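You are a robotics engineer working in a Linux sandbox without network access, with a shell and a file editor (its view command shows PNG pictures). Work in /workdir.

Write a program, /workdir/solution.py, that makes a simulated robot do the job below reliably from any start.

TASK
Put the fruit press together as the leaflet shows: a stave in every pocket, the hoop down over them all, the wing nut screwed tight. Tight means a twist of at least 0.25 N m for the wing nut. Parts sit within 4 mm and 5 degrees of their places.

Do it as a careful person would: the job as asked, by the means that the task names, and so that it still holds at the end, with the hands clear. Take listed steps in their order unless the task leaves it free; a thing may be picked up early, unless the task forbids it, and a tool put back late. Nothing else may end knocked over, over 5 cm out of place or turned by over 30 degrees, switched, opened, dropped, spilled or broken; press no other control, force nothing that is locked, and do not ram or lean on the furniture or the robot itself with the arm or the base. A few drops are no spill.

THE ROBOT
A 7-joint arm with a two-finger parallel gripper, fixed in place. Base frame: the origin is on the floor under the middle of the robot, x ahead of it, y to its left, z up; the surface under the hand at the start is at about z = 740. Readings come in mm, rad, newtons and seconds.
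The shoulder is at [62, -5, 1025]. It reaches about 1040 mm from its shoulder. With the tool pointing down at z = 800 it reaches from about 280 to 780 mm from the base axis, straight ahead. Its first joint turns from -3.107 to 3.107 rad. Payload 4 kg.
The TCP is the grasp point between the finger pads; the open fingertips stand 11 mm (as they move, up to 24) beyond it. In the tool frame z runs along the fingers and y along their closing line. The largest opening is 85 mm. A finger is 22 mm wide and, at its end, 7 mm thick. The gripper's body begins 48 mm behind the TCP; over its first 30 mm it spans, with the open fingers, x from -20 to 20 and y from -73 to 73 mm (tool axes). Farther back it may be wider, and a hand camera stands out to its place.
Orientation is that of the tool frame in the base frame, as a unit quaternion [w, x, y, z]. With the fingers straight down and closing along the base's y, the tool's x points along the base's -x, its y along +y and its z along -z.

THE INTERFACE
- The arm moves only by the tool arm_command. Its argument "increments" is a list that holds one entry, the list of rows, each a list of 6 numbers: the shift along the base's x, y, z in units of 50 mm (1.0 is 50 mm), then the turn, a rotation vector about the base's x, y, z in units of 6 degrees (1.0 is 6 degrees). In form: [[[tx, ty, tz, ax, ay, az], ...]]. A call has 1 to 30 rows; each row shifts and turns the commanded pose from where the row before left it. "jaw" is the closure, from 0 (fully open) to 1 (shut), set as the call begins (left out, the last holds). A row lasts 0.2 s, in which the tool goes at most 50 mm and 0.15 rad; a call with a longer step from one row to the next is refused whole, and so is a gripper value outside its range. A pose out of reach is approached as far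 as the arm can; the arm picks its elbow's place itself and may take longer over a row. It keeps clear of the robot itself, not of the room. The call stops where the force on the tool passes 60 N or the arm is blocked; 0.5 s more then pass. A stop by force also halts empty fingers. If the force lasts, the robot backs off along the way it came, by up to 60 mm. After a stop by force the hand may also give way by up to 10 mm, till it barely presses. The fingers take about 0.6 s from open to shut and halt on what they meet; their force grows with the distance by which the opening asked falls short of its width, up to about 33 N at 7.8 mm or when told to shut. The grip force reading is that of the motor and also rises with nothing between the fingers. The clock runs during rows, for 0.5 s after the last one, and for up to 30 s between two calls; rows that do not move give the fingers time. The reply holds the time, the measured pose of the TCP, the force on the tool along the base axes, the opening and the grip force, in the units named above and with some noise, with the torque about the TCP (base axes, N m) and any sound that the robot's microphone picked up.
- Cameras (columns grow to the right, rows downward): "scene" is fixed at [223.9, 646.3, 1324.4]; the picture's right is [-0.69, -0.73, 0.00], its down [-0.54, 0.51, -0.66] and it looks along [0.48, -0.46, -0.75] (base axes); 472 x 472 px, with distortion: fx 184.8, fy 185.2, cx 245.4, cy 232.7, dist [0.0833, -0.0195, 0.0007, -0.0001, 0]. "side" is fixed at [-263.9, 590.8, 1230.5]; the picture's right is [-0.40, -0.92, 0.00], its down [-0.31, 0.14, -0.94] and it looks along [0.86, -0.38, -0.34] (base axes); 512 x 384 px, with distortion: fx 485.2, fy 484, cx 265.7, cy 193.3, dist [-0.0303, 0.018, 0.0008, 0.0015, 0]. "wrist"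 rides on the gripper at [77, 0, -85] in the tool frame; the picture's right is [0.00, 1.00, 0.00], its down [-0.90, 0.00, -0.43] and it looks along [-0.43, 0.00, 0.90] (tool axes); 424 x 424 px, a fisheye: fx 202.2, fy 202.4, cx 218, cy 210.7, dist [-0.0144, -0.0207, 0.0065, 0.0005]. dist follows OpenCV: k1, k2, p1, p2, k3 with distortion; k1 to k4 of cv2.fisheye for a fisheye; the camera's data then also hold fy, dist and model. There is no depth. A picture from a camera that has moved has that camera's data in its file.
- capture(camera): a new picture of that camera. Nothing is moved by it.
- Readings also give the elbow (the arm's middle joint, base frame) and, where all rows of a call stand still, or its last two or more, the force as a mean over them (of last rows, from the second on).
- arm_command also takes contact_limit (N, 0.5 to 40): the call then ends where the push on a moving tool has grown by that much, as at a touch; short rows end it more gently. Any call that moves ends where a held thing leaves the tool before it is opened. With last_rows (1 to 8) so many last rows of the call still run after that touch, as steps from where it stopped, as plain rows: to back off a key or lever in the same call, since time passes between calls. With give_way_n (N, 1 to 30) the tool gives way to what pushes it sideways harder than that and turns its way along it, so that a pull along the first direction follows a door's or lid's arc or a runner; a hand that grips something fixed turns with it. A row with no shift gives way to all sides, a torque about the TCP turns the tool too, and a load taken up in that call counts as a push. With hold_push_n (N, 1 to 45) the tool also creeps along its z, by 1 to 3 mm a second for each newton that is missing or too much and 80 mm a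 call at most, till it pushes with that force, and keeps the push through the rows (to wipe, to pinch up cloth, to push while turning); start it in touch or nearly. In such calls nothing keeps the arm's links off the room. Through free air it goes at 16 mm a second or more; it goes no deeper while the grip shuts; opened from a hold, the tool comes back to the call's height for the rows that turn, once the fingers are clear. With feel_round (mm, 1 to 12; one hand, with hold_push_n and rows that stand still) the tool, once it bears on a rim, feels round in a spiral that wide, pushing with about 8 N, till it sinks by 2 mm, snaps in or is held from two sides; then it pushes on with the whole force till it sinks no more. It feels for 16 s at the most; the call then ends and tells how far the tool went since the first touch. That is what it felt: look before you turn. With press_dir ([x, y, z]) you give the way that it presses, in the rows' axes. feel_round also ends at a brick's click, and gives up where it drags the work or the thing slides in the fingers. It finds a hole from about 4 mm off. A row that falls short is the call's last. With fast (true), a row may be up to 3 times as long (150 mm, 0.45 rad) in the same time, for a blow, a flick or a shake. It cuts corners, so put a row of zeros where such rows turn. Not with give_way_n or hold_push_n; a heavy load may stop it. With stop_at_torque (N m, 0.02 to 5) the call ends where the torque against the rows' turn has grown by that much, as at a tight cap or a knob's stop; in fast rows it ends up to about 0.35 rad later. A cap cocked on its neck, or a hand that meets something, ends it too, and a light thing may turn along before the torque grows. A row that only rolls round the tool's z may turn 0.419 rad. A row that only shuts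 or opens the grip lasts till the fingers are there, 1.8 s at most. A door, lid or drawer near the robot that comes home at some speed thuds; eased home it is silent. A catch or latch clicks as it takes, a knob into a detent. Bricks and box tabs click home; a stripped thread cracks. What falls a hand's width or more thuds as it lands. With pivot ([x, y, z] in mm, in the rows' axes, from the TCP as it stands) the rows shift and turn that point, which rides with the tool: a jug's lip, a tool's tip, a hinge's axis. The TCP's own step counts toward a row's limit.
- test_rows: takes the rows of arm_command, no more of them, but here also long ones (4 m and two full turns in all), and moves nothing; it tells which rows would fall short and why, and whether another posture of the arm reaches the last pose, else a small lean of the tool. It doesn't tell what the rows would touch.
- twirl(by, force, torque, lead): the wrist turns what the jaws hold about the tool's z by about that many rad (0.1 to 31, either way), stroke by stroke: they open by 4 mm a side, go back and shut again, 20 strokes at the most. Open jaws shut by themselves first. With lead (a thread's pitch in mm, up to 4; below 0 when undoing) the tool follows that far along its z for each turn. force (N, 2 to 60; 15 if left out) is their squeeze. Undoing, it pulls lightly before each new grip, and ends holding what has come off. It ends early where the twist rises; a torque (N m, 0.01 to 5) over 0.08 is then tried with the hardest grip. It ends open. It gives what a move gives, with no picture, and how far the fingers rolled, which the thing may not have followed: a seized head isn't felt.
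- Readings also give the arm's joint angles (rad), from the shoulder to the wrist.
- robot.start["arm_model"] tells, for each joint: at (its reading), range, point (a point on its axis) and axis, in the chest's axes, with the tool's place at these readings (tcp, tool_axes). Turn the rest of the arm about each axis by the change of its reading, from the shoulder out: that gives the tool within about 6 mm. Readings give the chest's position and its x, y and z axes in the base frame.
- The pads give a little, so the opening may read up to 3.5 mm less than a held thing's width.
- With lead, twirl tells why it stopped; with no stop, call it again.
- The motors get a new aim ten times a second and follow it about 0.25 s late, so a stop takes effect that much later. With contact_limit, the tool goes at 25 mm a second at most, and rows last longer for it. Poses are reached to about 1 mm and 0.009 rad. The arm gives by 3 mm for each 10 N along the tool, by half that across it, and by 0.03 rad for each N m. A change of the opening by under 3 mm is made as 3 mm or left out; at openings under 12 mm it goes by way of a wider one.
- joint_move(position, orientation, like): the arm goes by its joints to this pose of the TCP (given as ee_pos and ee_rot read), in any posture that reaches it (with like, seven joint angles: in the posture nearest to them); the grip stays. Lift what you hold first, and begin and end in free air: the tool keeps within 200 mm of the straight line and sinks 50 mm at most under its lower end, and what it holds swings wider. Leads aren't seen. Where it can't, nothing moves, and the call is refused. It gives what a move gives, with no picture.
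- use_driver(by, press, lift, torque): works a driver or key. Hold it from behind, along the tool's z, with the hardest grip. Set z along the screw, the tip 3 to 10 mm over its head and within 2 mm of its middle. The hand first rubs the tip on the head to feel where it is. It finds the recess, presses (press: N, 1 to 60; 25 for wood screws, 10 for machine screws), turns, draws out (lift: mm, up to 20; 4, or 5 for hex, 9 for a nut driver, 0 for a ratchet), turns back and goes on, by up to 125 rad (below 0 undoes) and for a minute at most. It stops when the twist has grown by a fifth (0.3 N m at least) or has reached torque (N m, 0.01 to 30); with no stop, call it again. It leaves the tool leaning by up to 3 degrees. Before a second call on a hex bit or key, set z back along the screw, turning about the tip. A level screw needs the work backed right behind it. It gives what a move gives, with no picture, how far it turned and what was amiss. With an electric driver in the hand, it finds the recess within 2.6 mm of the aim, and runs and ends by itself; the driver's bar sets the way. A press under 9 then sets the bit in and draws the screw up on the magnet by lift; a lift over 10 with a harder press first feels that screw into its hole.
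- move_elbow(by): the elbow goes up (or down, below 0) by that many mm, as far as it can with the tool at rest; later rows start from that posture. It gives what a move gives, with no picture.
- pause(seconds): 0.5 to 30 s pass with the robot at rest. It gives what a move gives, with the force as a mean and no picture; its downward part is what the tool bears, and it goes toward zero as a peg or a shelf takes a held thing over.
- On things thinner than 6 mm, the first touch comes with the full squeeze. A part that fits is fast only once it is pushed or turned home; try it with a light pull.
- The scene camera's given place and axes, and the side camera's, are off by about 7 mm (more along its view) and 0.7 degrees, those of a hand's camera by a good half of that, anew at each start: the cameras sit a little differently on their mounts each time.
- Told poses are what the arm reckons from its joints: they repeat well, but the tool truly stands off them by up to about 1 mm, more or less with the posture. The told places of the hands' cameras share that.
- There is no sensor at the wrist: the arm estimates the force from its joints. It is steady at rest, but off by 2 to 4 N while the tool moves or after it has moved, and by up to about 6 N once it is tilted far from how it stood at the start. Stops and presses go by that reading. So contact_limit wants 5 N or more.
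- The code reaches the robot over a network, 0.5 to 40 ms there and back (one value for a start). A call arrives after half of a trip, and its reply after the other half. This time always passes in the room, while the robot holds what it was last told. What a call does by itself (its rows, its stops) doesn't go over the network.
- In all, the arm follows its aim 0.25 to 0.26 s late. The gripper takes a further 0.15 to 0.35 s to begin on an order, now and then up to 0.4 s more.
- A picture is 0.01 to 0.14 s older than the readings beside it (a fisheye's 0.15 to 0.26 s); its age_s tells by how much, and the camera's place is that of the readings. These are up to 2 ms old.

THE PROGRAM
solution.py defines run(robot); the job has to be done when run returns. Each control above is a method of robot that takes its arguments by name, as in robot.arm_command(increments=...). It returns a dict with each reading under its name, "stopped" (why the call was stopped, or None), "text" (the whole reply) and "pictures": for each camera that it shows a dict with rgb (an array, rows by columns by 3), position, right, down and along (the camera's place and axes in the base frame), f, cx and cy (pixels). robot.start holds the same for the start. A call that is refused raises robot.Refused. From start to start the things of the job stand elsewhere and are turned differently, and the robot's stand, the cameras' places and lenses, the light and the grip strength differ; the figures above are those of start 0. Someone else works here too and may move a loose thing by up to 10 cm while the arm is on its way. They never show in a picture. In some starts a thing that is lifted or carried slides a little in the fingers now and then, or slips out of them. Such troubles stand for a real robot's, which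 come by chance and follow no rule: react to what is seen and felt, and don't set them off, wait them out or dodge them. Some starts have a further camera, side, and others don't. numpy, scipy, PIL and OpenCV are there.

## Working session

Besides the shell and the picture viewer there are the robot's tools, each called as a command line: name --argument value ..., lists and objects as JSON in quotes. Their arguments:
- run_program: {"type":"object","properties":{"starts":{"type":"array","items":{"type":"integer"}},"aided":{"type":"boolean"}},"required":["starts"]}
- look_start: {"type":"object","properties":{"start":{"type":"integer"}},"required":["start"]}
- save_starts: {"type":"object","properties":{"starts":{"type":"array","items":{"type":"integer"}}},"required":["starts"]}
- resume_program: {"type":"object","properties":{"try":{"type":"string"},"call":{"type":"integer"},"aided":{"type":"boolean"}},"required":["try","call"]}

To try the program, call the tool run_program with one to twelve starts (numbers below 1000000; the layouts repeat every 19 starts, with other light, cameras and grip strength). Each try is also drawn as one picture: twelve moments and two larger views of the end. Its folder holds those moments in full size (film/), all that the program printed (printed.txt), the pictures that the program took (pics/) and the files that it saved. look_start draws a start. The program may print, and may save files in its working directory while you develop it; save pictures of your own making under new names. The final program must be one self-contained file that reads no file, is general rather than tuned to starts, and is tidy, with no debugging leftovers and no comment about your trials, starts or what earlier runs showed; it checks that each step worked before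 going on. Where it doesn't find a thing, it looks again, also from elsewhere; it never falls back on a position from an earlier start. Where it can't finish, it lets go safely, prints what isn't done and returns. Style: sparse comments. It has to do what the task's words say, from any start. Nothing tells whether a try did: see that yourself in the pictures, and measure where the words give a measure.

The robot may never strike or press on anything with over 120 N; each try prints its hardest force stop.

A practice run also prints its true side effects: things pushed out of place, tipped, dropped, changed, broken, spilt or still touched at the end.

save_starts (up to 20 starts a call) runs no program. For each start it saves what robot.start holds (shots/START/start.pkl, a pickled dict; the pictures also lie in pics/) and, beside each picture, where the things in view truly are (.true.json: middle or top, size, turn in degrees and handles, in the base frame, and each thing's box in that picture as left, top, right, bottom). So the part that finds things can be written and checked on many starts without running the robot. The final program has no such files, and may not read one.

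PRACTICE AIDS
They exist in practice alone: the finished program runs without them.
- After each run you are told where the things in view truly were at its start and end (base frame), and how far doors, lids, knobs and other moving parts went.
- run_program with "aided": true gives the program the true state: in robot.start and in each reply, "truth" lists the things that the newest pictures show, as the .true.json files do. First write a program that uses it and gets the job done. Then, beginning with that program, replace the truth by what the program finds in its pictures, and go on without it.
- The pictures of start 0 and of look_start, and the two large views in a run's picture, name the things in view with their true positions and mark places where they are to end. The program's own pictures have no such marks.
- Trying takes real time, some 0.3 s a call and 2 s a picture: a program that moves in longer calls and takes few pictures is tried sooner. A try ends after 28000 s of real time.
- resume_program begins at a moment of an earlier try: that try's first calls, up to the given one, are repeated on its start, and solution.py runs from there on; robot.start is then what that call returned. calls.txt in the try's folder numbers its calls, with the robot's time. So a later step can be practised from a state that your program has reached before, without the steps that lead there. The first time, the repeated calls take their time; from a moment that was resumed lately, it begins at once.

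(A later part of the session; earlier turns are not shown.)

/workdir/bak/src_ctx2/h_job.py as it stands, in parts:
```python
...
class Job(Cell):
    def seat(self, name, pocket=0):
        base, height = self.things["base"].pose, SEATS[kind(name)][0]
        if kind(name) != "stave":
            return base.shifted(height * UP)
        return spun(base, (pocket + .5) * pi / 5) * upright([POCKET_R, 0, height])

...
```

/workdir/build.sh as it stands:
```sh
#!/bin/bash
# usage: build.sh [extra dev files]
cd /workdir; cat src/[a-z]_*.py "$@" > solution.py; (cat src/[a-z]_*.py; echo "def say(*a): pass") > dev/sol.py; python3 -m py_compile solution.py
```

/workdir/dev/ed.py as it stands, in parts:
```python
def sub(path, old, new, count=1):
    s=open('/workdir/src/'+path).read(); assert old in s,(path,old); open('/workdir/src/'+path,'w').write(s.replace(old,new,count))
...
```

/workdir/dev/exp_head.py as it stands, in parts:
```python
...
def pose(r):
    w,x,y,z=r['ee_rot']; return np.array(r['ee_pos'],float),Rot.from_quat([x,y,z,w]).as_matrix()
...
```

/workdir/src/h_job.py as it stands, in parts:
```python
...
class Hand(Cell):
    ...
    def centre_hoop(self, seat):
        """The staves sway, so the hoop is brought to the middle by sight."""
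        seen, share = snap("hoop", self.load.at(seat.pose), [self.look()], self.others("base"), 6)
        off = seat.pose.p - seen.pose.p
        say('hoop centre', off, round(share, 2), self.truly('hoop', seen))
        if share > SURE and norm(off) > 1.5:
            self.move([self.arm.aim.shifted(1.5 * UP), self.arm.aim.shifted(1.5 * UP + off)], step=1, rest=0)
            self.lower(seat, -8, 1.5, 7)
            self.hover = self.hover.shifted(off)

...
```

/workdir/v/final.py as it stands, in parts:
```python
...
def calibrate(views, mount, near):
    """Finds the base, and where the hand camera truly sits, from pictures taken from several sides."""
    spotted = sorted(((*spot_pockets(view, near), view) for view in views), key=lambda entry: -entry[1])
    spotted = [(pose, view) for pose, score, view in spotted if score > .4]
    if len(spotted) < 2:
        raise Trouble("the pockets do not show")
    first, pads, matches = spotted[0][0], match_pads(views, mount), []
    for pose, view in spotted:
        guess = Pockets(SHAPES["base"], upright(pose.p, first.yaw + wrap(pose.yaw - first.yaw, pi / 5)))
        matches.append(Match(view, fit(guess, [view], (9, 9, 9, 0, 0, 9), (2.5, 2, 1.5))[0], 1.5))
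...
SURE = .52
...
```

run_program --starts '[188,189,190,191,192,193,194,195,196,197,198,199]'

```text
start 188: the program ran to its end; ended at 1039 s after 471 calls; force stops 0; side effects: none; picture: runs/026_start188/film.png
truly, at the start (base frame, mm): oak stave middle [379.0, 460.0, 800.0], turned -10.0 degrees; oak stave middle [422.0, 452.0, 800.0], turned -10.0 degrees; oak stave middle [465.0, 444.0, 800.0], turned -10.0 degrees; oak stave middle [509.0, 437.0, 800.0], turned -10.0 degrees; oak stave middle [552.0, 429.0, 800.0], turned -10.0 degrees; oak stave middle [389.0, 519.0, 800.0], turned -10.0 degrees; oak stave middle [432.0, 511.0, 800.0], turned -10.0 degrees; oak stave middle [476.0, 504.0, 800.0], turned -10.0 degrees; oak stave middle [519.0, 496.0, 800.0], turned -10.0 degrees; oak stave middle [562.0, 488.0, 800.0], turned -10.0 degrees; strainer disc middle [635.0, 99.0, 748.0], turned -117.0 degrees; press plate middle [758.0, 9.0, 757.0], turned -24.0 degrees; spacer block middle [524.0, 180.0, 768.0], turned -118.0 degrees; thrust washer middle [873.0, -75.0, 745.0], turned -3.0 degrees; top hoop middle [921.0, 89.0, 748.0], turned -152.0 degrees; wing nut middle [427.0, 296.0, 753.0], turned 142.0 degrees
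truly, at the end (base frame, mm): oak stave middle [584.0, 285.0, 823.0], turned -63.0 degrees; oak stave middle [610.0, 260.0, 823.0], turned -27.0 degrees; oak stave middle [579.0, 321.0, 823.0], turned -99.0 degrees; oak stave middle [595.0, 352.0, 823.0], turned 45.0 degrees; oak stave middle [694.0, 303.0, 823.0], turned 81.0 degrees; oak stave middle [646.0, 254.0, 823.0], turned 9.0 degrees; oak stave middle [678.0, 271.0, 823.0], turned 45.0 degrees; oak stave middle [628.0, 368.0, 823.0], turned -171.0 degrees; oak stave middle [662.0, 363.0, 823.0], turned -27.0 degrees; oak stave middle [687.0, 338.0, 823.0], turned 117.0 degrees; strainer disc middle [637.0, 311.0, 800.0], turned -119.0 degrees; press plate middle [636.0, 310.0, 825.0], turned -3.0 degrees; spacer block middle [637.0, 312.0, 870.0], turned -157.0 degrees; thrust washer middle [637.0, 312.0, 903.0], turned 41.0 degrees; top hoop middle [636.0, 311.0, 870.0], turned -95.0 degrees; wing nut middle [636.0, 311.0, 921.0], turned 129.0 degrees
The press is put together and the wing nut is tight.
calls 471 real 1050 s cpu 46 s

start 189: the program ran to its end; ended at 1029 s after 491 calls; force stops 0; side effects: none; picture: runs/026_start189/film.png
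truly, at the start (base frame, mm): oak stave middle [533.0, 391.0, 800.0], turned -64.0 degrees; oak stave middle [553.0, 352.0, 800.0], turned -64.0 degrees; oak stave middle [572.0, 312.0, 800.0], turned -64.0 degrees; oak stave middle [591.0, 273.0, 800.0], turned -64.0 degrees; oak stave middle [611.0, 233.0, 800.0], turned -64.0 degrees; oak stave middle [587.0, 418.0, 800.0], turned -64.0 degrees; oak stave middle [606.0, 378.0, 800.0], turned -64.0 degrees; oak stave middle [626.0, 339.0, 800.0], turned -64.0 degrees; oak stave middle [645.0, 299.0, 800.0], turned -64.0 degrees; oak stave middle [665.0, 260.0, 800.0], turned -64.0 degrees; strainer disc middle [428.0, 9.0, 748.0], turned 5.0 degrees; press plate middle [575.0, -63.0, 757.0], turned -121.0 degrees; spacer block middle [710.0, 58.0, 768.0], turned -41.0 degrees; thrust washer middle [382.0, 212.0, 745.0], turned -46.0 degrees; top hoop middle [753.0, -250.0, 748.0], turned 89.0 degrees; wing nut middle [447.0, 430.0, 753.0], turned -73.0 degrees
truly, at the end (base frame, mm): oak stave middle [570.0, 12.0, 823.0], turned 0.0 degrees; oak stave middle [536.0, 117.0, 823.0], turned -144.0 degrees; oak stave middle [536.0, 23.0, 823.0], turned -36.0 degrees; oak stave middle [515.0, 52.0, 823.0], turned -72.0 degrees; oak stave middle [515.0, 87.0, 823.0], turned -108.0 degrees; oak stave middle [625.0, 88.0, 823.0], turned -72.0 degrees; oak stave middle [625.0, 52.0, 823.0], turned -108.0 degrees; oak stave middle [604.0, 117.0, 823.0], turned -36.0 degrees; oak stave middle [570.0, 128.0, 823.0], turned -180.0 degrees; oak stave middle [604.0, 23.0, 823.0], turned 36.0 degrees; strainer disc middle [570.0, 69.0, 800.0], turned 5.0 degrees; press plate middle [570.0, 69.0, 825.0], turned -109.0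 degrees; spacer block middle [569.0, 70.0, 870.0], turned -64.0 degrees; thrust washer middle [569.0, 70.0, 903.0], turned -95.0 degrees; top hoop middle [570.0, 70.0, 870.0], turned 162.0 degrees; wing nut middle [570.0, 70.0, 921.0], turned -157.0 degrees
The press is put together and the wing nut is tight.
calls 491 real 1092 s cpu 48 s

start 190: the program ran to its end; ended at 1018 s after 473 calls; force stops 0; side effects: none; picture: runs/026_start190/film.png
truly, at the start (base frame, mm): oak stave middle [274.0, 397.0, 800.0], turned -37.0 degrees; oak stave middle [309.0, 370.0, 800.0], turned -37.0 degrees; oak stave middle [344.0, 344.0, 800.0], turned -37.0 degrees; oak stave middle [379.0, 318.0, 800.0], turned -37.0 degrees; oak stave middle [415.0, 291.0, 800.0], turned -37.0 degrees; oak stave middle [309.0, 445.0, 800.0], turned -37.0 degrees; oak stave middle [345.0, 418.0, 800.0], turned -37.0 degrees; oak stave middle [380.0, 392.0, 800.0], turned -37.0 degrees; oak stave middle [415.0, 366.0, 800.0], turned -37.0 degrees; oak stave middle [450.0, 339.0, 800.0], turned -37.0 degrees; strainer disc middle [464.0, 144.0, 748.0], turned 41.0 degrees; press plate middle [756.0, 0.0, 757.0], turned -144.0 degrees; spacer block middle [887.0, 217.0, 768.0], turned -61.0 degrees; thrust washer middle [575.0, 11.0, 745.0], turned 153.0 degrees; top hoop middle [979.0, 59.0, 748.0], turned -15.0 degrees; wing nut middle [675.0, 127.0, 753.0], turned -147.0 degrees
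truly, at the end (base frame, mm): oak stave middle [596.0, 282.0, 823.0], turned 45.0 degrees; oak stave middle [585.0, 214.0, 823.0], turned -63.0 degrees; oak stave middle [579.0, 250.0, 823.0], turned -99.0 degrees; oak stave middle [610.0, 189.0, 823.0], turned -27.0 degrees; oak stave middle [645.0, 184.0, 823.0], turned 9.0 degrees; oak stave middle [693.0, 232.0, 823.0], turned -99.0 degrees; oak stave middle [627.0, 298.0, 823.0], turned -171.0 degrees; oak stave middle [678.0, 200.0, 823.0], turned 45.0 degrees; oak stave middle [663.0, 292.0, 823.0], turned -27.0 degrees; oak stave middle [688.0, 267.0, 823.0], turned -63.0 degrees; strainer disc middle [636.0, 242.0, 800.0], turned -21.0 degrees; press plate middle [637.0, 240.0, 825.0], turned -127.0 degrees; spacer block middle [636.0, 242.0, 870.0], turned -78.0 degrees; thrust washer middle [636.0, 240.0, 903.0], turned -174.0 degrees; top hoop middle [637.0, 242.0, 870.0], turned 75.0 degrees; wing nut middle [636.0, 241.0, 921.0], turned -160.0 degrees
stave in pocket 1: the arm stopped: stopped in row 2: the held thing left the tool; the commanded pose is now the measured one
The press is put together and the wing nut is tight.
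calls 473 real 1022 s cpu 63 s

start 191: the program ran to its end; ended at 1003 s after 464 calls; force stops 0; side effects: none; picture: runs/026_start191/film.png
truly, at the start (base frame, mm): oak stave middle [460.0, 499.0, 800.0], turned -72.0 degrees; oak stave middle [474.0, 457.0, 800.0], turned -72.0 degrees; oak stave middle [487.0, 415.0, 800.0], turned -72.0 degrees; oak stave middle [501.0, 373.0, 800.0], turned -72.0 degrees; oak stave middle [514.0, 331.0, 800.0], turned -72.0 degrees; oak stave middle [517.0, 517.0, 800.0], turned -72.0 degrees; oak stave middle [531.0, 475.0, 800.0], turned -72.0 degrees; oak stave middle [544.0, 433.0, 800.0], turned -72.0 degrees; oak stave middle [558.0, 392.0, 800.0], turned -72.0 degrees; oak stave middle [571.0, 350.0, 800.0], turned -72.0 degrees; strainer disc middle [581.0, -10.0, 748.0], turned 130.0 degrees; press plate middle [809.0, -50.0, 757.0], turned -42.0 degrees; spacer block middle [530.0, 97.0, 768.0], turned -172.0 degrees; thrust washer middle [766.0, 138.0, 745.0], turned 79.0 degrees; top hoop middle [1009.0, 99.0, 748.0], turned 120.0 degrees; wing nut middle [429.0, 279.0, 753.0], turned 134.0 degrees
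truly, at the end (base frame, mm): oak stave middle [677.0, 200.0, 823.0], turned 45.0 degrees; oak stave middle [595.0, 281.0, 822.0], turned -135.0 degrees; oak stave middle [610.0, 189.0, 823.0], turned -27.0 degrees; oak stave middle [579.0, 249.0, 823.0], turned -99.0 degrees; oak stave middle [585.0, 214.0, 823.0], turned -63.0 degrees; oak stave middle [688.0, 267.0, 823.0], turned -63.0 degrees; oak stave middle [693.0, 231.0, 823.0], turned -99.0 degrees; oak stave middle [662.0, 292.0, 823.0], turned -27.0 degrees; oak stave middle [627.0, 298.0, 823.0], turned -171.0 degrees; oak stave middle [645.0, 183.0, 823.0], turned 9.0 degrees; strainer disc middle [636.0, 240.0, 800.0], turned 127.0 degrees; press plate middle [636.0, 240.0, 825.0], turned 3.0 degrees; spacer block middle [636.0, 240.0, 870.0], turned 149.0 degrees; thrust washer middle [637.0, 241.0, 903.0], turned 88.0 degrees; top hoop middle [636.0, 241.0, 870.0], turned -178.0 degrees; wing nut middle [636.0, 241.0, 921.0], turned 41.0 degrees
The press is put together and the wing nut is tight.
calls 464 real 991 s cpu 48 s

start 192: the program ran to its end; ended at 1033 s after 482 calls; force stops 0; side effects: none; picture: runs/026_start192/film.png
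truly, at the start (base frame, mm): oak stave middle [181.0, 512.0, 800.0], turned -65.0 degrees; oak stave middle [200.0, 472.0, 800.0], turned -65.0 degrees; oak stave middle [218.0, 433.0, 800.0], turned -65.0 degrees; oak stave middle [237.0, 393.0, 800.0], turned -65.0 degrees; oak stave middle [256.0, 353.0, 800.0], turned -65.0 degrees; oak stave middle [235.0, 538.0, 800.0], turned -65.0 degrees; oak stave middle [254.0, 498.0, 800.0], turned -65.0 degrees; oak stave middle [273.0, 458.0, 800.0], turned -65.0 degrees; oak stave middle [291.0, 418.0, 800.0], turned -65.0 degrees; oak stave middle [310.0, 379.0, 800.0], turned -65.0 degrees; strainer disc middle [522.0, 156.0, 748.0], turned -155.0 degrees; press plate middle [654.0, -94.0, 757.0], turned 18.0 degrees; spacer block middle [363.0, 280.0, 768.0], turned 106.0 degrees; thrust washer middle [646.0, 319.0, 745.0], turned -29.0 degrees; top hoop middle [822.0, 40.0, 748.0], turned 119.0 degrees; wing nut middle [345.0, 598.0, 753.0], turned 66.0 degrees
truly, at the end (base frame, mm): oak stave middle [552.0, 302.0, 823.0], turned -99.0 degrees; oak stave middle [536.0, 270.0, 823.0], turned -135.0 degrees; oak stave middle [503.0, 254.0, 823.0], turned -171.0 degrees; oak stave middle [468.0, 260.0, 823.0], turned -27.0 degrees; oak stave middle [443.0, 285.0, 823.0], turned -63.0 degrees; oak stave middle [546.0, 338.0, 823.0], turned -63.0 degrees; oak stave middle [521.0, 363.0, 823.0], turned -27.0 degrees; oak stave middle [486.0, 368.0, 823.0], turned -171.0 degrees; oak stave middle [454.0, 352.0, 823.0], turned -135.0 degrees; oak stave middle [438.0, 320.0, 823.0], turned -99.0 degrees; strainer disc middle [494.0, 312.0, 800.0], turned -151.0 degrees; press plate middle [496.0, 311.0, 825.0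], turned 77.0 degrees; spacer block middle [495.0, 311.0, 870.0], turned 95.0 degrees; thrust washer middle [494.0, 312.0, 903.0], turned -43.0 degrees; top hoop middle [495.0, 313.0, 870.0], turned -135.0 degrees; wing nut middle [495.0, 311.0, 921.0], turned -7.0 degrees
press plate: the press plate did not come up
The press is put together and the wing nut is tight.
calls 482 real 1048 s cpu 67 s

start 193: the program ran to its end; ended at 1161 s after 544 calls; force stops 0; side effects: none; picture: runs/026_start193/film.png
truly, at the start (base frame, mm): oak stave middle [401.0, 468.0, 800.0], turned -56.0 degrees; oak stave middle [426.0, 431.0, 800.0], turned -56.0 degrees; oak stave middle [451.0, 395.0, 800.0], turned -56.0 degrees; oak stave middle [475.0, 359.0, 800.0], turned -56.0 degrees; oak stave middle [500.0, 322.0, 800.0], turned -56.0 degrees; oak stave middle [451.0, 501.0, 800.0], turned -56.0 degrees; oak stave middle [475.0, 465.0, 800.0], turned -56.0 degrees; oak stave middle [500.0, 429.0, 800.0], turned -56.0 degrees; oak stave middle [525.0, 392.0, 800.0], turned -56.0 degrees; oak stave middle [550.0, 356.0, 800.0], turned -56.0 degrees; strainer disc middle [727.0, 56.0, 748.0], turned -51.0 degrees; press plate middle [831.0, -49.0, 757.0], turned -17.0 degrees; spacer block middle [642.0, -51.0, 768.0], turned -173.0 degrees; thrust washer middle [577.0, 119.0, 745.0], turned 110.0 degrees; top hoop middle [973.0, 81.0, 748.0], turned -175.0 degrees; wing nut middle [417.0, 250.0, 753.0], turned 152.0 degrees
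truly, at the end (base frame, mm): oak stave middle [646.0, 184.0, 823.0], turned -171.0 degrees; oak stave middle [596.0, 281.0, 823.0], turned -135.0 degrees; oak stave middle [610.0, 189.0, 823.0], turned -27.0 degrees; oak stave middle [579.0, 250.0, 823.0], turned -99.0 degrees; oak stave middle [585.0, 214.0, 823.0], turned -62.0 degrees; oak stave middle [688.0, 267.0, 823.0], turned -63.0 degrees; oak stave middle [694.0, 232.0, 823.0], turned -99.0 degrees; oak stave middle [662.0, 292.0, 823.0], turned -27.0 degrees; oak stave middle [678.0, 200.0, 823.0], turned 45.0 degrees; oak stave middle [628.0, 298.0, 823.0], turned -171.0 degrees; strainer disc middle [636.0, 240.0, 800.0], turned -42.0 degrees; press plate middle [637.0, 240.0, 825.0], turned 39.0 degrees; spacer block middle [637.0, 240.0, 870.0], turned -141.0 degrees; thrust washer middle [637.0, 240.0, 903.0], turned 106.0 degrees; top hoop middle [636.0, 241.0, 870.0], turned -96.0 degrees; wing nut middle [636.0, 240.0, 921.0], turned 78.0 degrees
wing nut: the arm stopped: stopped in row 7: the held thing left the tool; the commanded pose is now the measured one
The press is put together and the wing nut is tight.
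calls 544 real 1239 s cpu 92 s

start 194: the program ran to its end; ended at 1075 s after 483 calls; force stops 0; side effects: none; picture: runs/026_start194/film.png
truly, at the start (base frame, mm): oak stave middle [284.0, 467.0, 800.0], turned -8.0 degrees; oak stave middle [327.0, 460.0, 800.0], turned -8.0 degrees; oak stave middle [371.0, 454.0, 800.0], turned -8.0 degrees; oak stave middle [414.0, 447.0, 800.0], turned -8.0 degrees; oak stave middle [458.0, 441.0, 800.0], turned -8.0 degrees; oak stave middle [293.0, 526.0, 800.0], turned -8.0 degrees; oak stave middle [336.0, 520.0, 800.0], turned -8.0 degrees; oak stave middle [380.0, 513.0, 800.0], turned -8.0 degrees; oak stave middle [423.0, 507.0, 800.0], turned -8.0 degrees; oak stave middle [467.0, 500.0, 800.0], turned -8.0 degrees; strainer disc middle [548.0, 84.0, 748.0], turned -122.0 degrees; press plate middle [714.0, -102.0, 757.0], turned 137.0 degrees; spacer block middle [413.0, 198.0, 768.0], turned 147.0 degrees; thrust washer middle [443.0, 142.0, 745.0], turned -35.0 degrees; top hoop middle [770.0, 102.0, 748.0], turned -24.0 degrees; wing nut middle [305.0, 285.0, 753.0], turned 170.0 degrees
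truly, at the end (base frame, mm): oak stave middle [444.0, 284.0, 823.0], turned -63.0 degrees; oak stave middle [468.0, 260.0, 823.0], turned -27.0 degrees; oak stave middle [438.0, 320.0, 823.0], turned -99.0 degrees; oak stave middle [504.0, 254.0, 823.0], turned 9.0 degrees; oak stave middle [486.0, 368.0, 823.0], turned 9.0 degrees; oak stave middle [454.0, 352.0, 823.0], turned 45.0 degrees; oak stave middle [536.0, 270.0, 823.0], turned 45.0 degrees; oak stave middle [552.0, 302.0, 823.0], turned -99.0 degrees; oak stave middle [521.0, 363.0, 823.0], turned -27.0 degrees; oak stave middle [547.0, 337.0, 823.0], turned -63.0 degrees; strainer disc middle [494.0, 312.0, 800.0], turned -118.0 degrees; press plate middle [495.0, 311.0, 825.0], turned -155.0 degrees; spacer block middle [495.0, 311.0, 870.0], turned 144.0 degrees; thrust washer middle [495.0, 311.0, 903.0], turned -14.0 degrees; top hoop middle [497.0, 311.0, 870.0], turned -2.0 degrees; wing nut middle [495.0, 311.0, 921.0], turned 104.0 degrees
hoop: the hoop is not in the fingers
The press is put together and the wing nut is tight.
calls 483 real 1071 s cpu 69 s

start 195: the program ran to its end; ended at 1059 s after 511 calls; force stops 0; side effects: none; picture: runs/026_start195/film.png
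truly, at the start (base frame, mm): oak stave middle [305.0, 604.0, 800.0], turned -79.0 degrees; oak stave middle [314.0, 560.0, 800.0], turned -79.0 degrees; oak stave middle [322.0, 517.0, 800.0], turned -79.0 degrees; oak stave middle [330.0, 474.0, 800.0], turned -79.0 degrees; oak stave middle [339.0, 431.0, 800.0], turned -79.0 degrees; oak stave middle [364.0, 615.0, 800.0], turned -79.0 degrees; oak stave middle [373.0, 572.0, 800.0], turned -79.0 degrees; oak stave middle [381.0, 529.0, 800.0], turned -79.0 degrees; oak stave middle [389.0, 485.0, 800.0], turned -79.0 degrees; oak stave middle [398.0, 442.0, 800.0], turned -79.0 degrees; strainer disc middle [427.0, 155.0, 748.0], turned 145.0 degrees; press plate middle [675.0, -27.0, 757.0], turned 106.0 degrees; spacer block middle [647.0, 187.0, 768.0], turned -97.0 degrees; thrust washer middle [350.0, 214.0, 745.0], turned 73.0 degrees; top hoop middle [826.0, 124.0, 748.0], turned 71.0 degrees; wing nut middle [280.0, 291.0, 753.0], turned 148.0 degrees
truly, at the end (base frame, mm): oak stave middle [587.0, 266.0, 823.0], turned -99.0 degrees; oak stave middle [571.0, 235.0, 823.0], turned -135.0 degrees; oak stave middle [539.0, 218.0, 823.0], turned -171.0 degrees; oak stave middle [504.0, 224.0, 823.0], turned -27.0 degrees; oak stave middle [478.0, 250.0, 823.0], turned -63.0 degrees; oak stave middle [582.0, 302.0, 823.0], turned -63.0 degrees; oak stave middle [557.0, 327.0, 823.0], turned -27.0 degrees; oak stave middle [521.0, 333.0, 823.0], turned -171.0 degrees; oak stave middle [490.0, 317.0, 823.0], turned -135.0 degrees; oak stave middle [473.0, 285.0, 823.0], turned -99.0 degrees; strainer disc middle [530.0, 276.0, 800.0], turned 166.0 degrees; press plate middle [530.0, 275.0, 825.0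], turned 150.0 degrees; spacer block middle [530.0, 275.0, 870.0], turned -101.0 degrees; thrust washer middle [531.0, 275.0, 903.0], turned 68.0 degrees; top hoop middle [530.0, 275.0, 870.0], turned 153.0 degrees; wing nut middle [530.0, 276.0, 921.0], turned 124.0 degrees
The press is put together and the wing nut is tight.
calls 511 real 1134 s cpu 48 s

start 196: the program ran to its end; ended at 1080 s after 505 calls; force stops 0; side effects: none; picture: runs/026_start196/film.png
truly, at the start (base frame, mm): oak stave middle [328.0, 487.0, 800.0], turned -24.0 degrees; oak stave middle [368.0, 468.0, 800.0], turned -24.0 degrees; oak stave middle [408.0, 450.0, 800.0], turned -24.0 degrees; oak stave middle [448.0, 432.0, 800.0], turned -24.0 degrees; oak stave middle [488.0, 414.0, 800.0], turned -24.0 degrees; oak stave middle [353.0, 541.0, 800.0], turned -24.0 degrees; oak stave middle [393.0, 523.0, 800.0], turned -24.0 degrees; oak stave middle [433.0, 505.0, 800.0], turned -24.0 degrees; oak stave middle [473.0, 487.0, 800.0], turned -24.0 degrees; oak stave middle [513.0, 468.0, 800.0], turned -24.0 degrees; strainer disc middle [655.0, 92.0, 748.0], turned 134.0 degrees; press plate middle [771.0, -30.0, 757.0], turned 23.0 degrees; spacer block middle [713.0, 197.0, 768.0], turned -11.0 degrees; thrust washer middle [497.0, 291.0, 745.0], turned -154.0 degrees; top hoop middle [883.0, 116.0, 748.0], turned 3.0 degrees; wing nut middle [320.0, 355.0, 753.0], turned 169.0 degrees
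truly, at the end (base frame, mm): oak stave middle [585.0, 285.0, 823.0], turned -63.0 degrees; oak stave middle [610.0, 260.0, 823.0], turned -27.0 degrees; oak stave middle [579.0, 321.0, 823.0], turned -99.0 degrees; oak stave middle [645.0, 254.0, 823.0], turned 9.0 degrees; oak stave middle [595.0, 353.0, 823.0], turned 45.0 degrees; oak stave middle [677.0, 270.0, 823.0], turned 45.0 degrees; oak stave middle [627.0, 369.0, 823.0], turned -171.0 degrees; oak stave middle [693.0, 302.0, 823.0], turned 81.0 degrees; oak stave middle [662.0, 363.0, 823.0], turned -27.0 degrees; oak stave middle [687.0, 338.0, 823.0], turned -63.0 degrees; strainer disc middle [637.0, 312.0, 800.0], turned 131.0 degrees; press plate middle [637.0, 311.0, 825.0], turned 56.0 degrees; spacer block middle [637.0, 312.0, 870.0], turned -14.0 degrees; thrust washer middle [636.0, 312.0, 903.0], turned -172.0 degrees; top hoop middle [634.0, 311.0, 870.0], turned 1.0 degrees; wing nut middle [636.0, 311.0, 921.0], turned 125.0 degrees
The press is put together and the wing nut is tight.
calls 505 real 1161 s cpu 53 s

start 197: the program ran to its end; ended at 1034 s after 501 calls; force stops 0; side effects: none; picture: runs/026_start197/film.png
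truly, at the start (base frame, mm): oak stave middle [225.0, 487.0, 800.0], turned -23.0 degrees; oak stave middle [266.0, 471.0, 800.0], turned -23.0 degrees; oak stave middle [306.0, 454.0, 800.0], turned -23.0 degrees; oak stave middle [347.0, 437.0, 800.0], turned -23.0 degrees; oak stave middle [388.0, 420.0, 800.0], turned -23.0 degrees; oak stave middle [248.0, 543.0, 800.0], turned -23.0 degrees; oak stave middle [289.0, 526.0, 800.0], turned -23.0 degrees; oak stave middle [330.0, 509.0, 800.0], turned -23.0 degrees; oak stave middle [370.0, 492.0, 800.0], turned -23.0 degrees; oak stave middle [411.0, 475.0, 800.0], turned -23.0 degrees; strainer disc middle [380.0, 239.0, 748.0], turned 154.0 degrees; press plate middle [565.0, 122.0, 757.0], turned 141.0 degrees; spacer block middle [624.0, 265.0, 768.0], turned -134.0 degrees; thrust washer middle [459.0, 161.0, 745.0], turned -107.0 degrees; top hoop middle [780.0, 33.0, 748.0], turned 81.0 degrees; wing nut middle [221.0, 372.0, 753.0], turned 100.0 degrees
truly, at the end (base frame, mm): oak stave middle [504.0, 295.0, 823.0], turned -27.0 degrees; oak stave middle [479.0, 320.0, 823.0], turned -63.0 degrees; oak stave middle [473.0, 356.0, 823.0], turned -99.0 degrees; oak stave middle [539.0, 290.0, 823.0], turned 9.0 degrees; oak stave middle [490.0, 388.0, 823.0], turned 45.0 degrees; oak stave middle [521.0, 404.0, 822.0], turned 9.0 degrees; oak stave middle [571.0, 305.0, 823.0], turned 45.0 degrees; oak stave middle [588.0, 338.0, 823.0], turned -99.0 degrees; oak stave middle [556.0, 399.0, 823.0], turned -27.0 degrees; oak stave middle [582.0, 373.0, 823.0], turned -63.0 degrees; strainer disc middle [530.0, 348.0, 800.0], turned 151.0 degrees; press plate middle [530.0, 347.0, 825.0], turned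 150.0 degrees; spacer block middle [530.0, 347.0, 870.0], turned -137.0 degrees; thrust washer middle [531.0, 347.0, 903.0], turned -122.0 degrees; top hoop middle [530.0, 346.0, 870.0], turned 77.0 degrees; wing nut middle [530.0, 347.0, 921.0], turned 31.0 degrees
The press is put together and the wing nut is tight.
calls 501 real 1102 s cpu 50 s

start 198: the program ran to its end; ended at 990 s after 465 calls; force stops 0; side effects: none; picture: runs/026_start198/film.png
truly, at the start (base frame, mm): oak stave middle [497.0, 266.0, 800.0], turned -106.0 degrees; oak stave middle [485.0, 224.0, 800.0], turned -106.0 degrees; oak stave middle [473.0, 181.0, 800.0], turned -106.0 degrees; oak stave middle [462.0, 139.0, 800.0], turned -106.0 degrees; oak stave middle [450.0, 96.0, 800.0], turned -106.0 degrees; oak stave middle [555.0, 250.0, 800.0], turned -106.0 degrees; oak stave middle [543.0, 207.0, 800.0], turned -106.0 degrees; oak stave middle [531.0, 165.0, 800.0], turned -106.0 degrees; oak stave middle [519.0, 123.0, 800.0], turned -106.0 degrees; oak stave middle [507.0, 80.0, 800.0], turned -106.0 degrees; strainer disc middle [507.0, -118.0, 748.0], turned 80.0 degrees; press plate middle [454.0, -281.0, 757.0], turned 136.0 degrees; spacer block middle [704.0, -91.0, 768.0], turned -170.0 degrees; thrust washer middle [453.0, 7.0, 745.0], turned -123.0 degrees; top hoop middle [751.0, -259.0, 748.0], turned 148.0 degrees; wing nut middle [566.0, 461.0, 753.0], turned -108.0 degrees
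truly, at the end (base frame, mm): oak stave middle [654.0, 66.0, 823.0], turned -36.0 degrees; oak stave middle [620.0, 78.0, 823.0], turned 0.0 degrees; oak stave middle [586.0, -27.0, 823.0], turned 144.0 degrees; oak stave middle [565.0, 38.0, 823.0], turned -108.0 degrees; oak stave middle [564.0, 2.0, 823.0], turned -72.0 degrees; oak stave middle [675.0, 38.0, 823.0], turned -72.0 degrees; oak stave middle [675.0, 2.0, 823.0], turned -108.0 degrees; oak stave middle [654.0, -27.0, 823.0], turned -144.0 degrees; oak stave middle [620.0, -38.0, 823.0], turned 180.0 degrees; oak stave middle [585.0, 67.0, 823.0], turned -144.0 degrees; strainer disc middle [620.0, 19.0, 800.0], turned 57.0 degrees; press plate middle [621.0, 20.0, 825.0], turned 136.0 degrees; spacer block middle [620.0, 20.0, 870.0], turned -159.0 degrees; thrust washer middle [621.0, 20.0, 903.0], turned -159.0 degrees; top hoop middle [619.0, 19.0, 870.0], turned -164.0 degrees; wing nut middle [620.0, 20.0, 921.0], turned 180.0 degrees
The press is put together and the wing nut is tight.
calls 465 real 1025 s cpu 49 s

start 199: the program ran to its end; ended at 1083 s after 482 calls; force stops 0; side effects: none; picture: runs/026_start199/film.png
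truly, at the start (base frame, mm): oak stave middle [678.0, 224.0, 800.0], turned -104.0 degrees; oak stave middle [667.0, 181.0, 800.0], turned -104.0 degrees; oak stave middle [656.0, 138.0, 800.0], turned -104.0 degrees; oak stave middle [645.0, 96.0, 800.0], turned -104.0 degrees; oak stave middle [634.0, 53.0, 800.0], turned -104.0 degrees; oak stave middle [736.0, 209.0, 800.0], turned -104.0 degrees; oak stave middle [725.0, 166.0, 800.0], turned -104.0 degrees; oak stave middle [714.0, 124.0, 800.0], turned -104.0 degrees; oak stave middle [703.0, 81.0, 800.0], turned -104.0 degrees; oak stave middle [693.0, 38.0, 800.0], turned -104.0 degrees; strainer disc middle [522.0, -325.0, 748.0], turned -10.0 degrees; press plate middle [631.0, -559.0, 757.0], turned -146.0 degrees; spacer block middle [574.0, -95.0, 768.0], turned 40.0 degrees; thrust washer middle [656.0, -294.0, 745.0], turned -177.0 degrees; top hoop middle [809.0, -463.0, 748.0], turned 95.0 degrees; wing nut middle [478.0, -164.0, 753.0], turned -101.0 degrees
truly, at the end (base frame, mm): oak stave middle [704.0, -133.0, 823.0], turned 144.0 degrees; oak stave middle [636.0, -227.0, 822.0], turned 144.0 degrees; oak stave middle [636.0, -133.0, 823.0], turned -144.0 degrees; oak stave middle [615.0, -198.0, 823.0], turned -72.0 degrees; oak stave middle [615.0, -162.0, 823.0], turned -108.0 degrees; oak stave middle [725.0, -198.0, 823.0], turned -108.0 degrees; oak stave middle [725.0, -162.0, 823.0], turned -72.0 degrees; oak stave middle [704.0, -227.0, 823.0], turned -144.0 degrees; oak stave middle [670.0, -238.0, 823.0], turned 0.0 degrees; oak stave middle [670.0, -122.0, 823.0], turned 180.0 degrees; strainer disc middle [670.0, -180.0, 800.0], turned -20.0 degrees; press plate middle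 [670.0, -181.0, 825.0], turned -98.0 degrees; spacer block middle [671.0, -181.0, 870.0], turned 64.0 degrees; thrust washer middle [670.0, -180.0, 903.0], turned 147.0 degrees; top hoop middle [669.0, -179.0, 870.0], turned 72.0 degrees; wing nut middle [670.0, -180.0, 921.0], turned -171.0 degrees
strainer: the strainer is not in the fingers
The press is put together and the wing nut is tight.
calls 482 real 1072 s cpu 93 s
```

```bash
cd /workdir && for s in $(seq 188 199); do echo "$s: $(grep -h '] twist' runs/026_start$s/notes.txt | cut -d' ' -f3 | cut -c1-4) hops $(grep -c ' hop ' runs/026_start$s/notes.txt) | $(grep -h 'hoop in hand\|hoop seated\|hoop centre\|sits hoop' runs/026_start$s/notes.txt | tail -4 | sed 's/^\[[0-9]*\] *//; s/hoop //; s/  */ /g' | tr '\n' '|')"; done
```

```text
188: 0.71 hops 2 | in hand [3.83 0.29 3.15] 0.2 0.73 17.7|seated [1. 0.01 0.82]|centre [1.69 0.4 0. ] 0.66 |sits 1 [-0.02 -0.09 -0.3 ] 0.3 0.74 |
189: 0.81 hops 0 | in hand [0.75 0.31 0.43] 0.2 0.8 17.0|seated [ 0.33 -0.17 0.74]|centre [-0.68 -0.67 0. ] 0.67 |sits 1 [ 0.12 0.2 -0.15] 0.2 0.68 |
190: 0.82 hops 0 | in hand [-3.57 -0.2 -2.47] 0.2 0.74 17.2|seated [0.38 0.04 0.6 ]|centre [-0.32 -1.42 0. ] 0.6 |sits 1 [ 0.69 1.51 -0.21] 0.5 0.74 |
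191: 0.86 hops 0 | in hand [-6.3 0.39 -4.88] 0.1 0.8 17.1|seated [-0.08 0.44 0.34]|centre [-0.18 -1.19 0. ] 0.69 |sits 1 [-0.18 1.05 0.18] 0.2 0.82 |
192: 1.0 hops 0 | in hand [0.94 0.44 0.5 ] 0.0 0.77 17.6|seated [ 0.47 -0.01 0.44]|centre [-0.1 -1.49 0. ] 0.65 |sits 1 [-0.34 0.69 -0.01] 0.3 0.66 |
193: 0.90 hops 0 | in hand [-3.05 -0.07 -2.34] 0.2 0.69 17.7|seated [ 0.51 -0.62 2.56]|centre [-1.05 -2.44 0. ] 0.56 |sits 1 [-0.61 0.1 0.37] 0.3 0.76 |
194: 0.84 hops 0 | in hand [ 1.29 -0.32 0.83] 0.3 0.76 18.0|seated [0.61 0.28 0.34]|centre [-1.37 0.16 0. ] 0.7 |sits 1 [ 0.99 -0.97 -0.95] 0.2 0.69 |
195: 0.97 hops 1 | in hand [1.08 0.39 0.61] 0.3 0.73 17.3|seated [-0.14 0.35 1.4 ]|centre [ 0.05 -2.33 0. ] 0.61 |sits 1 [-0.3 -1.02 0.08] 0.3 0.68 |
196: 0.78 hops 0 | in hand [ 1.07 -0.36 0.96] 0.1 0.77 17.1|seated [0.72 1.78 1.14]|centre [-3.27 -1.35 0. ] 0.52 |sits 1 [-1.45 -0.15 -0.27] 0.4 0.71 |
197: 0.88 hops 0 | in hand [1.51 0.41 1.35] 0.3 0.77 17.3|seated [ 1.11 -0.11 0.98]|centre [-1.17 -1. 0. ] 0.64 |sits 1 [-0.04 -0.4 -0.71] 0.1 0.67 |
198: 0.83 hops 0 | in hand [0.17 0.15 0.03] 0.1 0.63 17.2|seated [0.09 0.7 0.38]|centre [-0.97 -2.39 0. ] 0.7 |sits 1 [-1.13 -1.14 1.22] 0.5 0.81 |
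199: 0.97 hops 0 | in hand [2.12 0.58 1.42] 0.5 0.8 18.1|seated [0.33 0.23 0.46]|centre [ 0.3 -0.1 0. ] 0.71 |sits 1 [ 0.03 0.38 -0.07] 0.4 0.72 |
```

```bash
cd /workdir && ./p.sh <<'E'
from ed import *
sub('h_job.py','''        """The staves sway, so the hoop is brought to the middle by sight."""
''','''        """The staves sway, so the hoop is brought to the middle by sight; one picture is trusted only in part."""
''')
sub('h_job.py','''        off = seat.pose.p - seen.pose.p
''','''        off = .7 * (seat.pose.p - seen.pose.p)
''')
sub('h_job.py','if share > SURE and norm(off) > 1.5:','if share > SURE and norm(off) > 1:')
sub('e_base.py','where the hand camera truly sits','where the hand camera really sits')
E
./build.sh dev/spy.py dev/record.py && cp solution.py bak/sol_027_dev.py && python3 final.py && python3 -m py_compile solution.py && cp solution.py bak/sol_027_final.py && mkdir -p bak/src_027 && cp src/*.py bak/src_027/ && grep -n '#' solution.py | cut -c1-150; grep -n -i 'open(\|pickle\|json\|import \|trial\|practice\|seed\|print(' solution.py | cut -c1-140; tail -22 solution.py
```

```text
unused arg edges eye
unused arg edges eye
1739 lines
15:# Lengths in mm, angles in rad, all in the base frame unless named otherwise.
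679:    # Unknowns: the base's place and turn, the mount, the edges' blur, and the arm's error in each picture.
810:    if name in METAL:  # the dark floor is too wide to be a part
1235:# Grips that only serve to bring a part out of a tight spot or an awkward attitude.
1249:# The attitudes in which a part may be left on the table, the best first: it stays so, or tips onto its foot or head.
1350:        # The pads centre the part between them; the hand's other errors stay in the grip.
1577:        needed = SURE + .07 if seat.name == "washer" else SURE  # rod and spacer mimic some of the washer's edges
1736:    except Exception as reason:  # whatever went wrong, the hand still has to let go
2:import contextlib
3:import functools
4:import itertools
5:from dataclasses import dataclass
7:import cv2
8:import numpy as np
9:from numpy import cos, pi, radians, sin
10:from numpy.linalg import norm
11:from scipy import ndimage
12:from scipy.optimize import least_squares
13:from scipy.spatial.transform import Rotation
1565:                print(f"{label}: {trouble}")
1735:        print("The press is put together and the wing nut is tight.")
1737:        print(f"Stopped: {reason}. Not done: {', '.join(job.to_do)}.")
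            for later in ("hoop", "spacer", "washer", "wing nut") if name == "press plate" else ():
                self.persist(later, self.keep_in_reach, later)
        self.persist("wing nut", self.tighten)
        self.to_do.clear()

    def retire(self):
        """Sets down what is held and takes the hand up, clear of everything."""
        for step in (self.free_hand, self.abandon):
            with contextlib.suppress(Trouble):
                if self.load or self.hover:
                    step()
        self.arm.go(self.raised(self.arm.aim, ROD_TOP + 150))


def run(robot):
    job = Job(robot)
    try:
        job.assemble()
        print("The press is put together and the wing nut is tight.")
    except Exception as reason:  # whatever went wrong, the hand still has to let go
        print(f"Stopped: {reason}. Not done: {', '.join(job.to_do)}.")
    job.retire()
```

```bash
cd /workdir && python3 - <<'E'
import ast,glob,re
n=0
for f in sorted(glob.glob('src/[a-z]_*.py')):
    for l in open(f):
        if re.match(r'\s*(say\(|self\.spy\()',l):
            n+=1
            for st in ast.parse(l.strip()).body:
                assert isinstance(st,ast.Expr) and ast.unparse(st.value.func) in ('say','self.spy'),l
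print(n,'debug lines, all pure debug calls')
E
md5sum solution.py
```

```text
23 debug lines, all pure debug calls
e775ea2eb0eff886944ec14a0b31166e  solution.py
```

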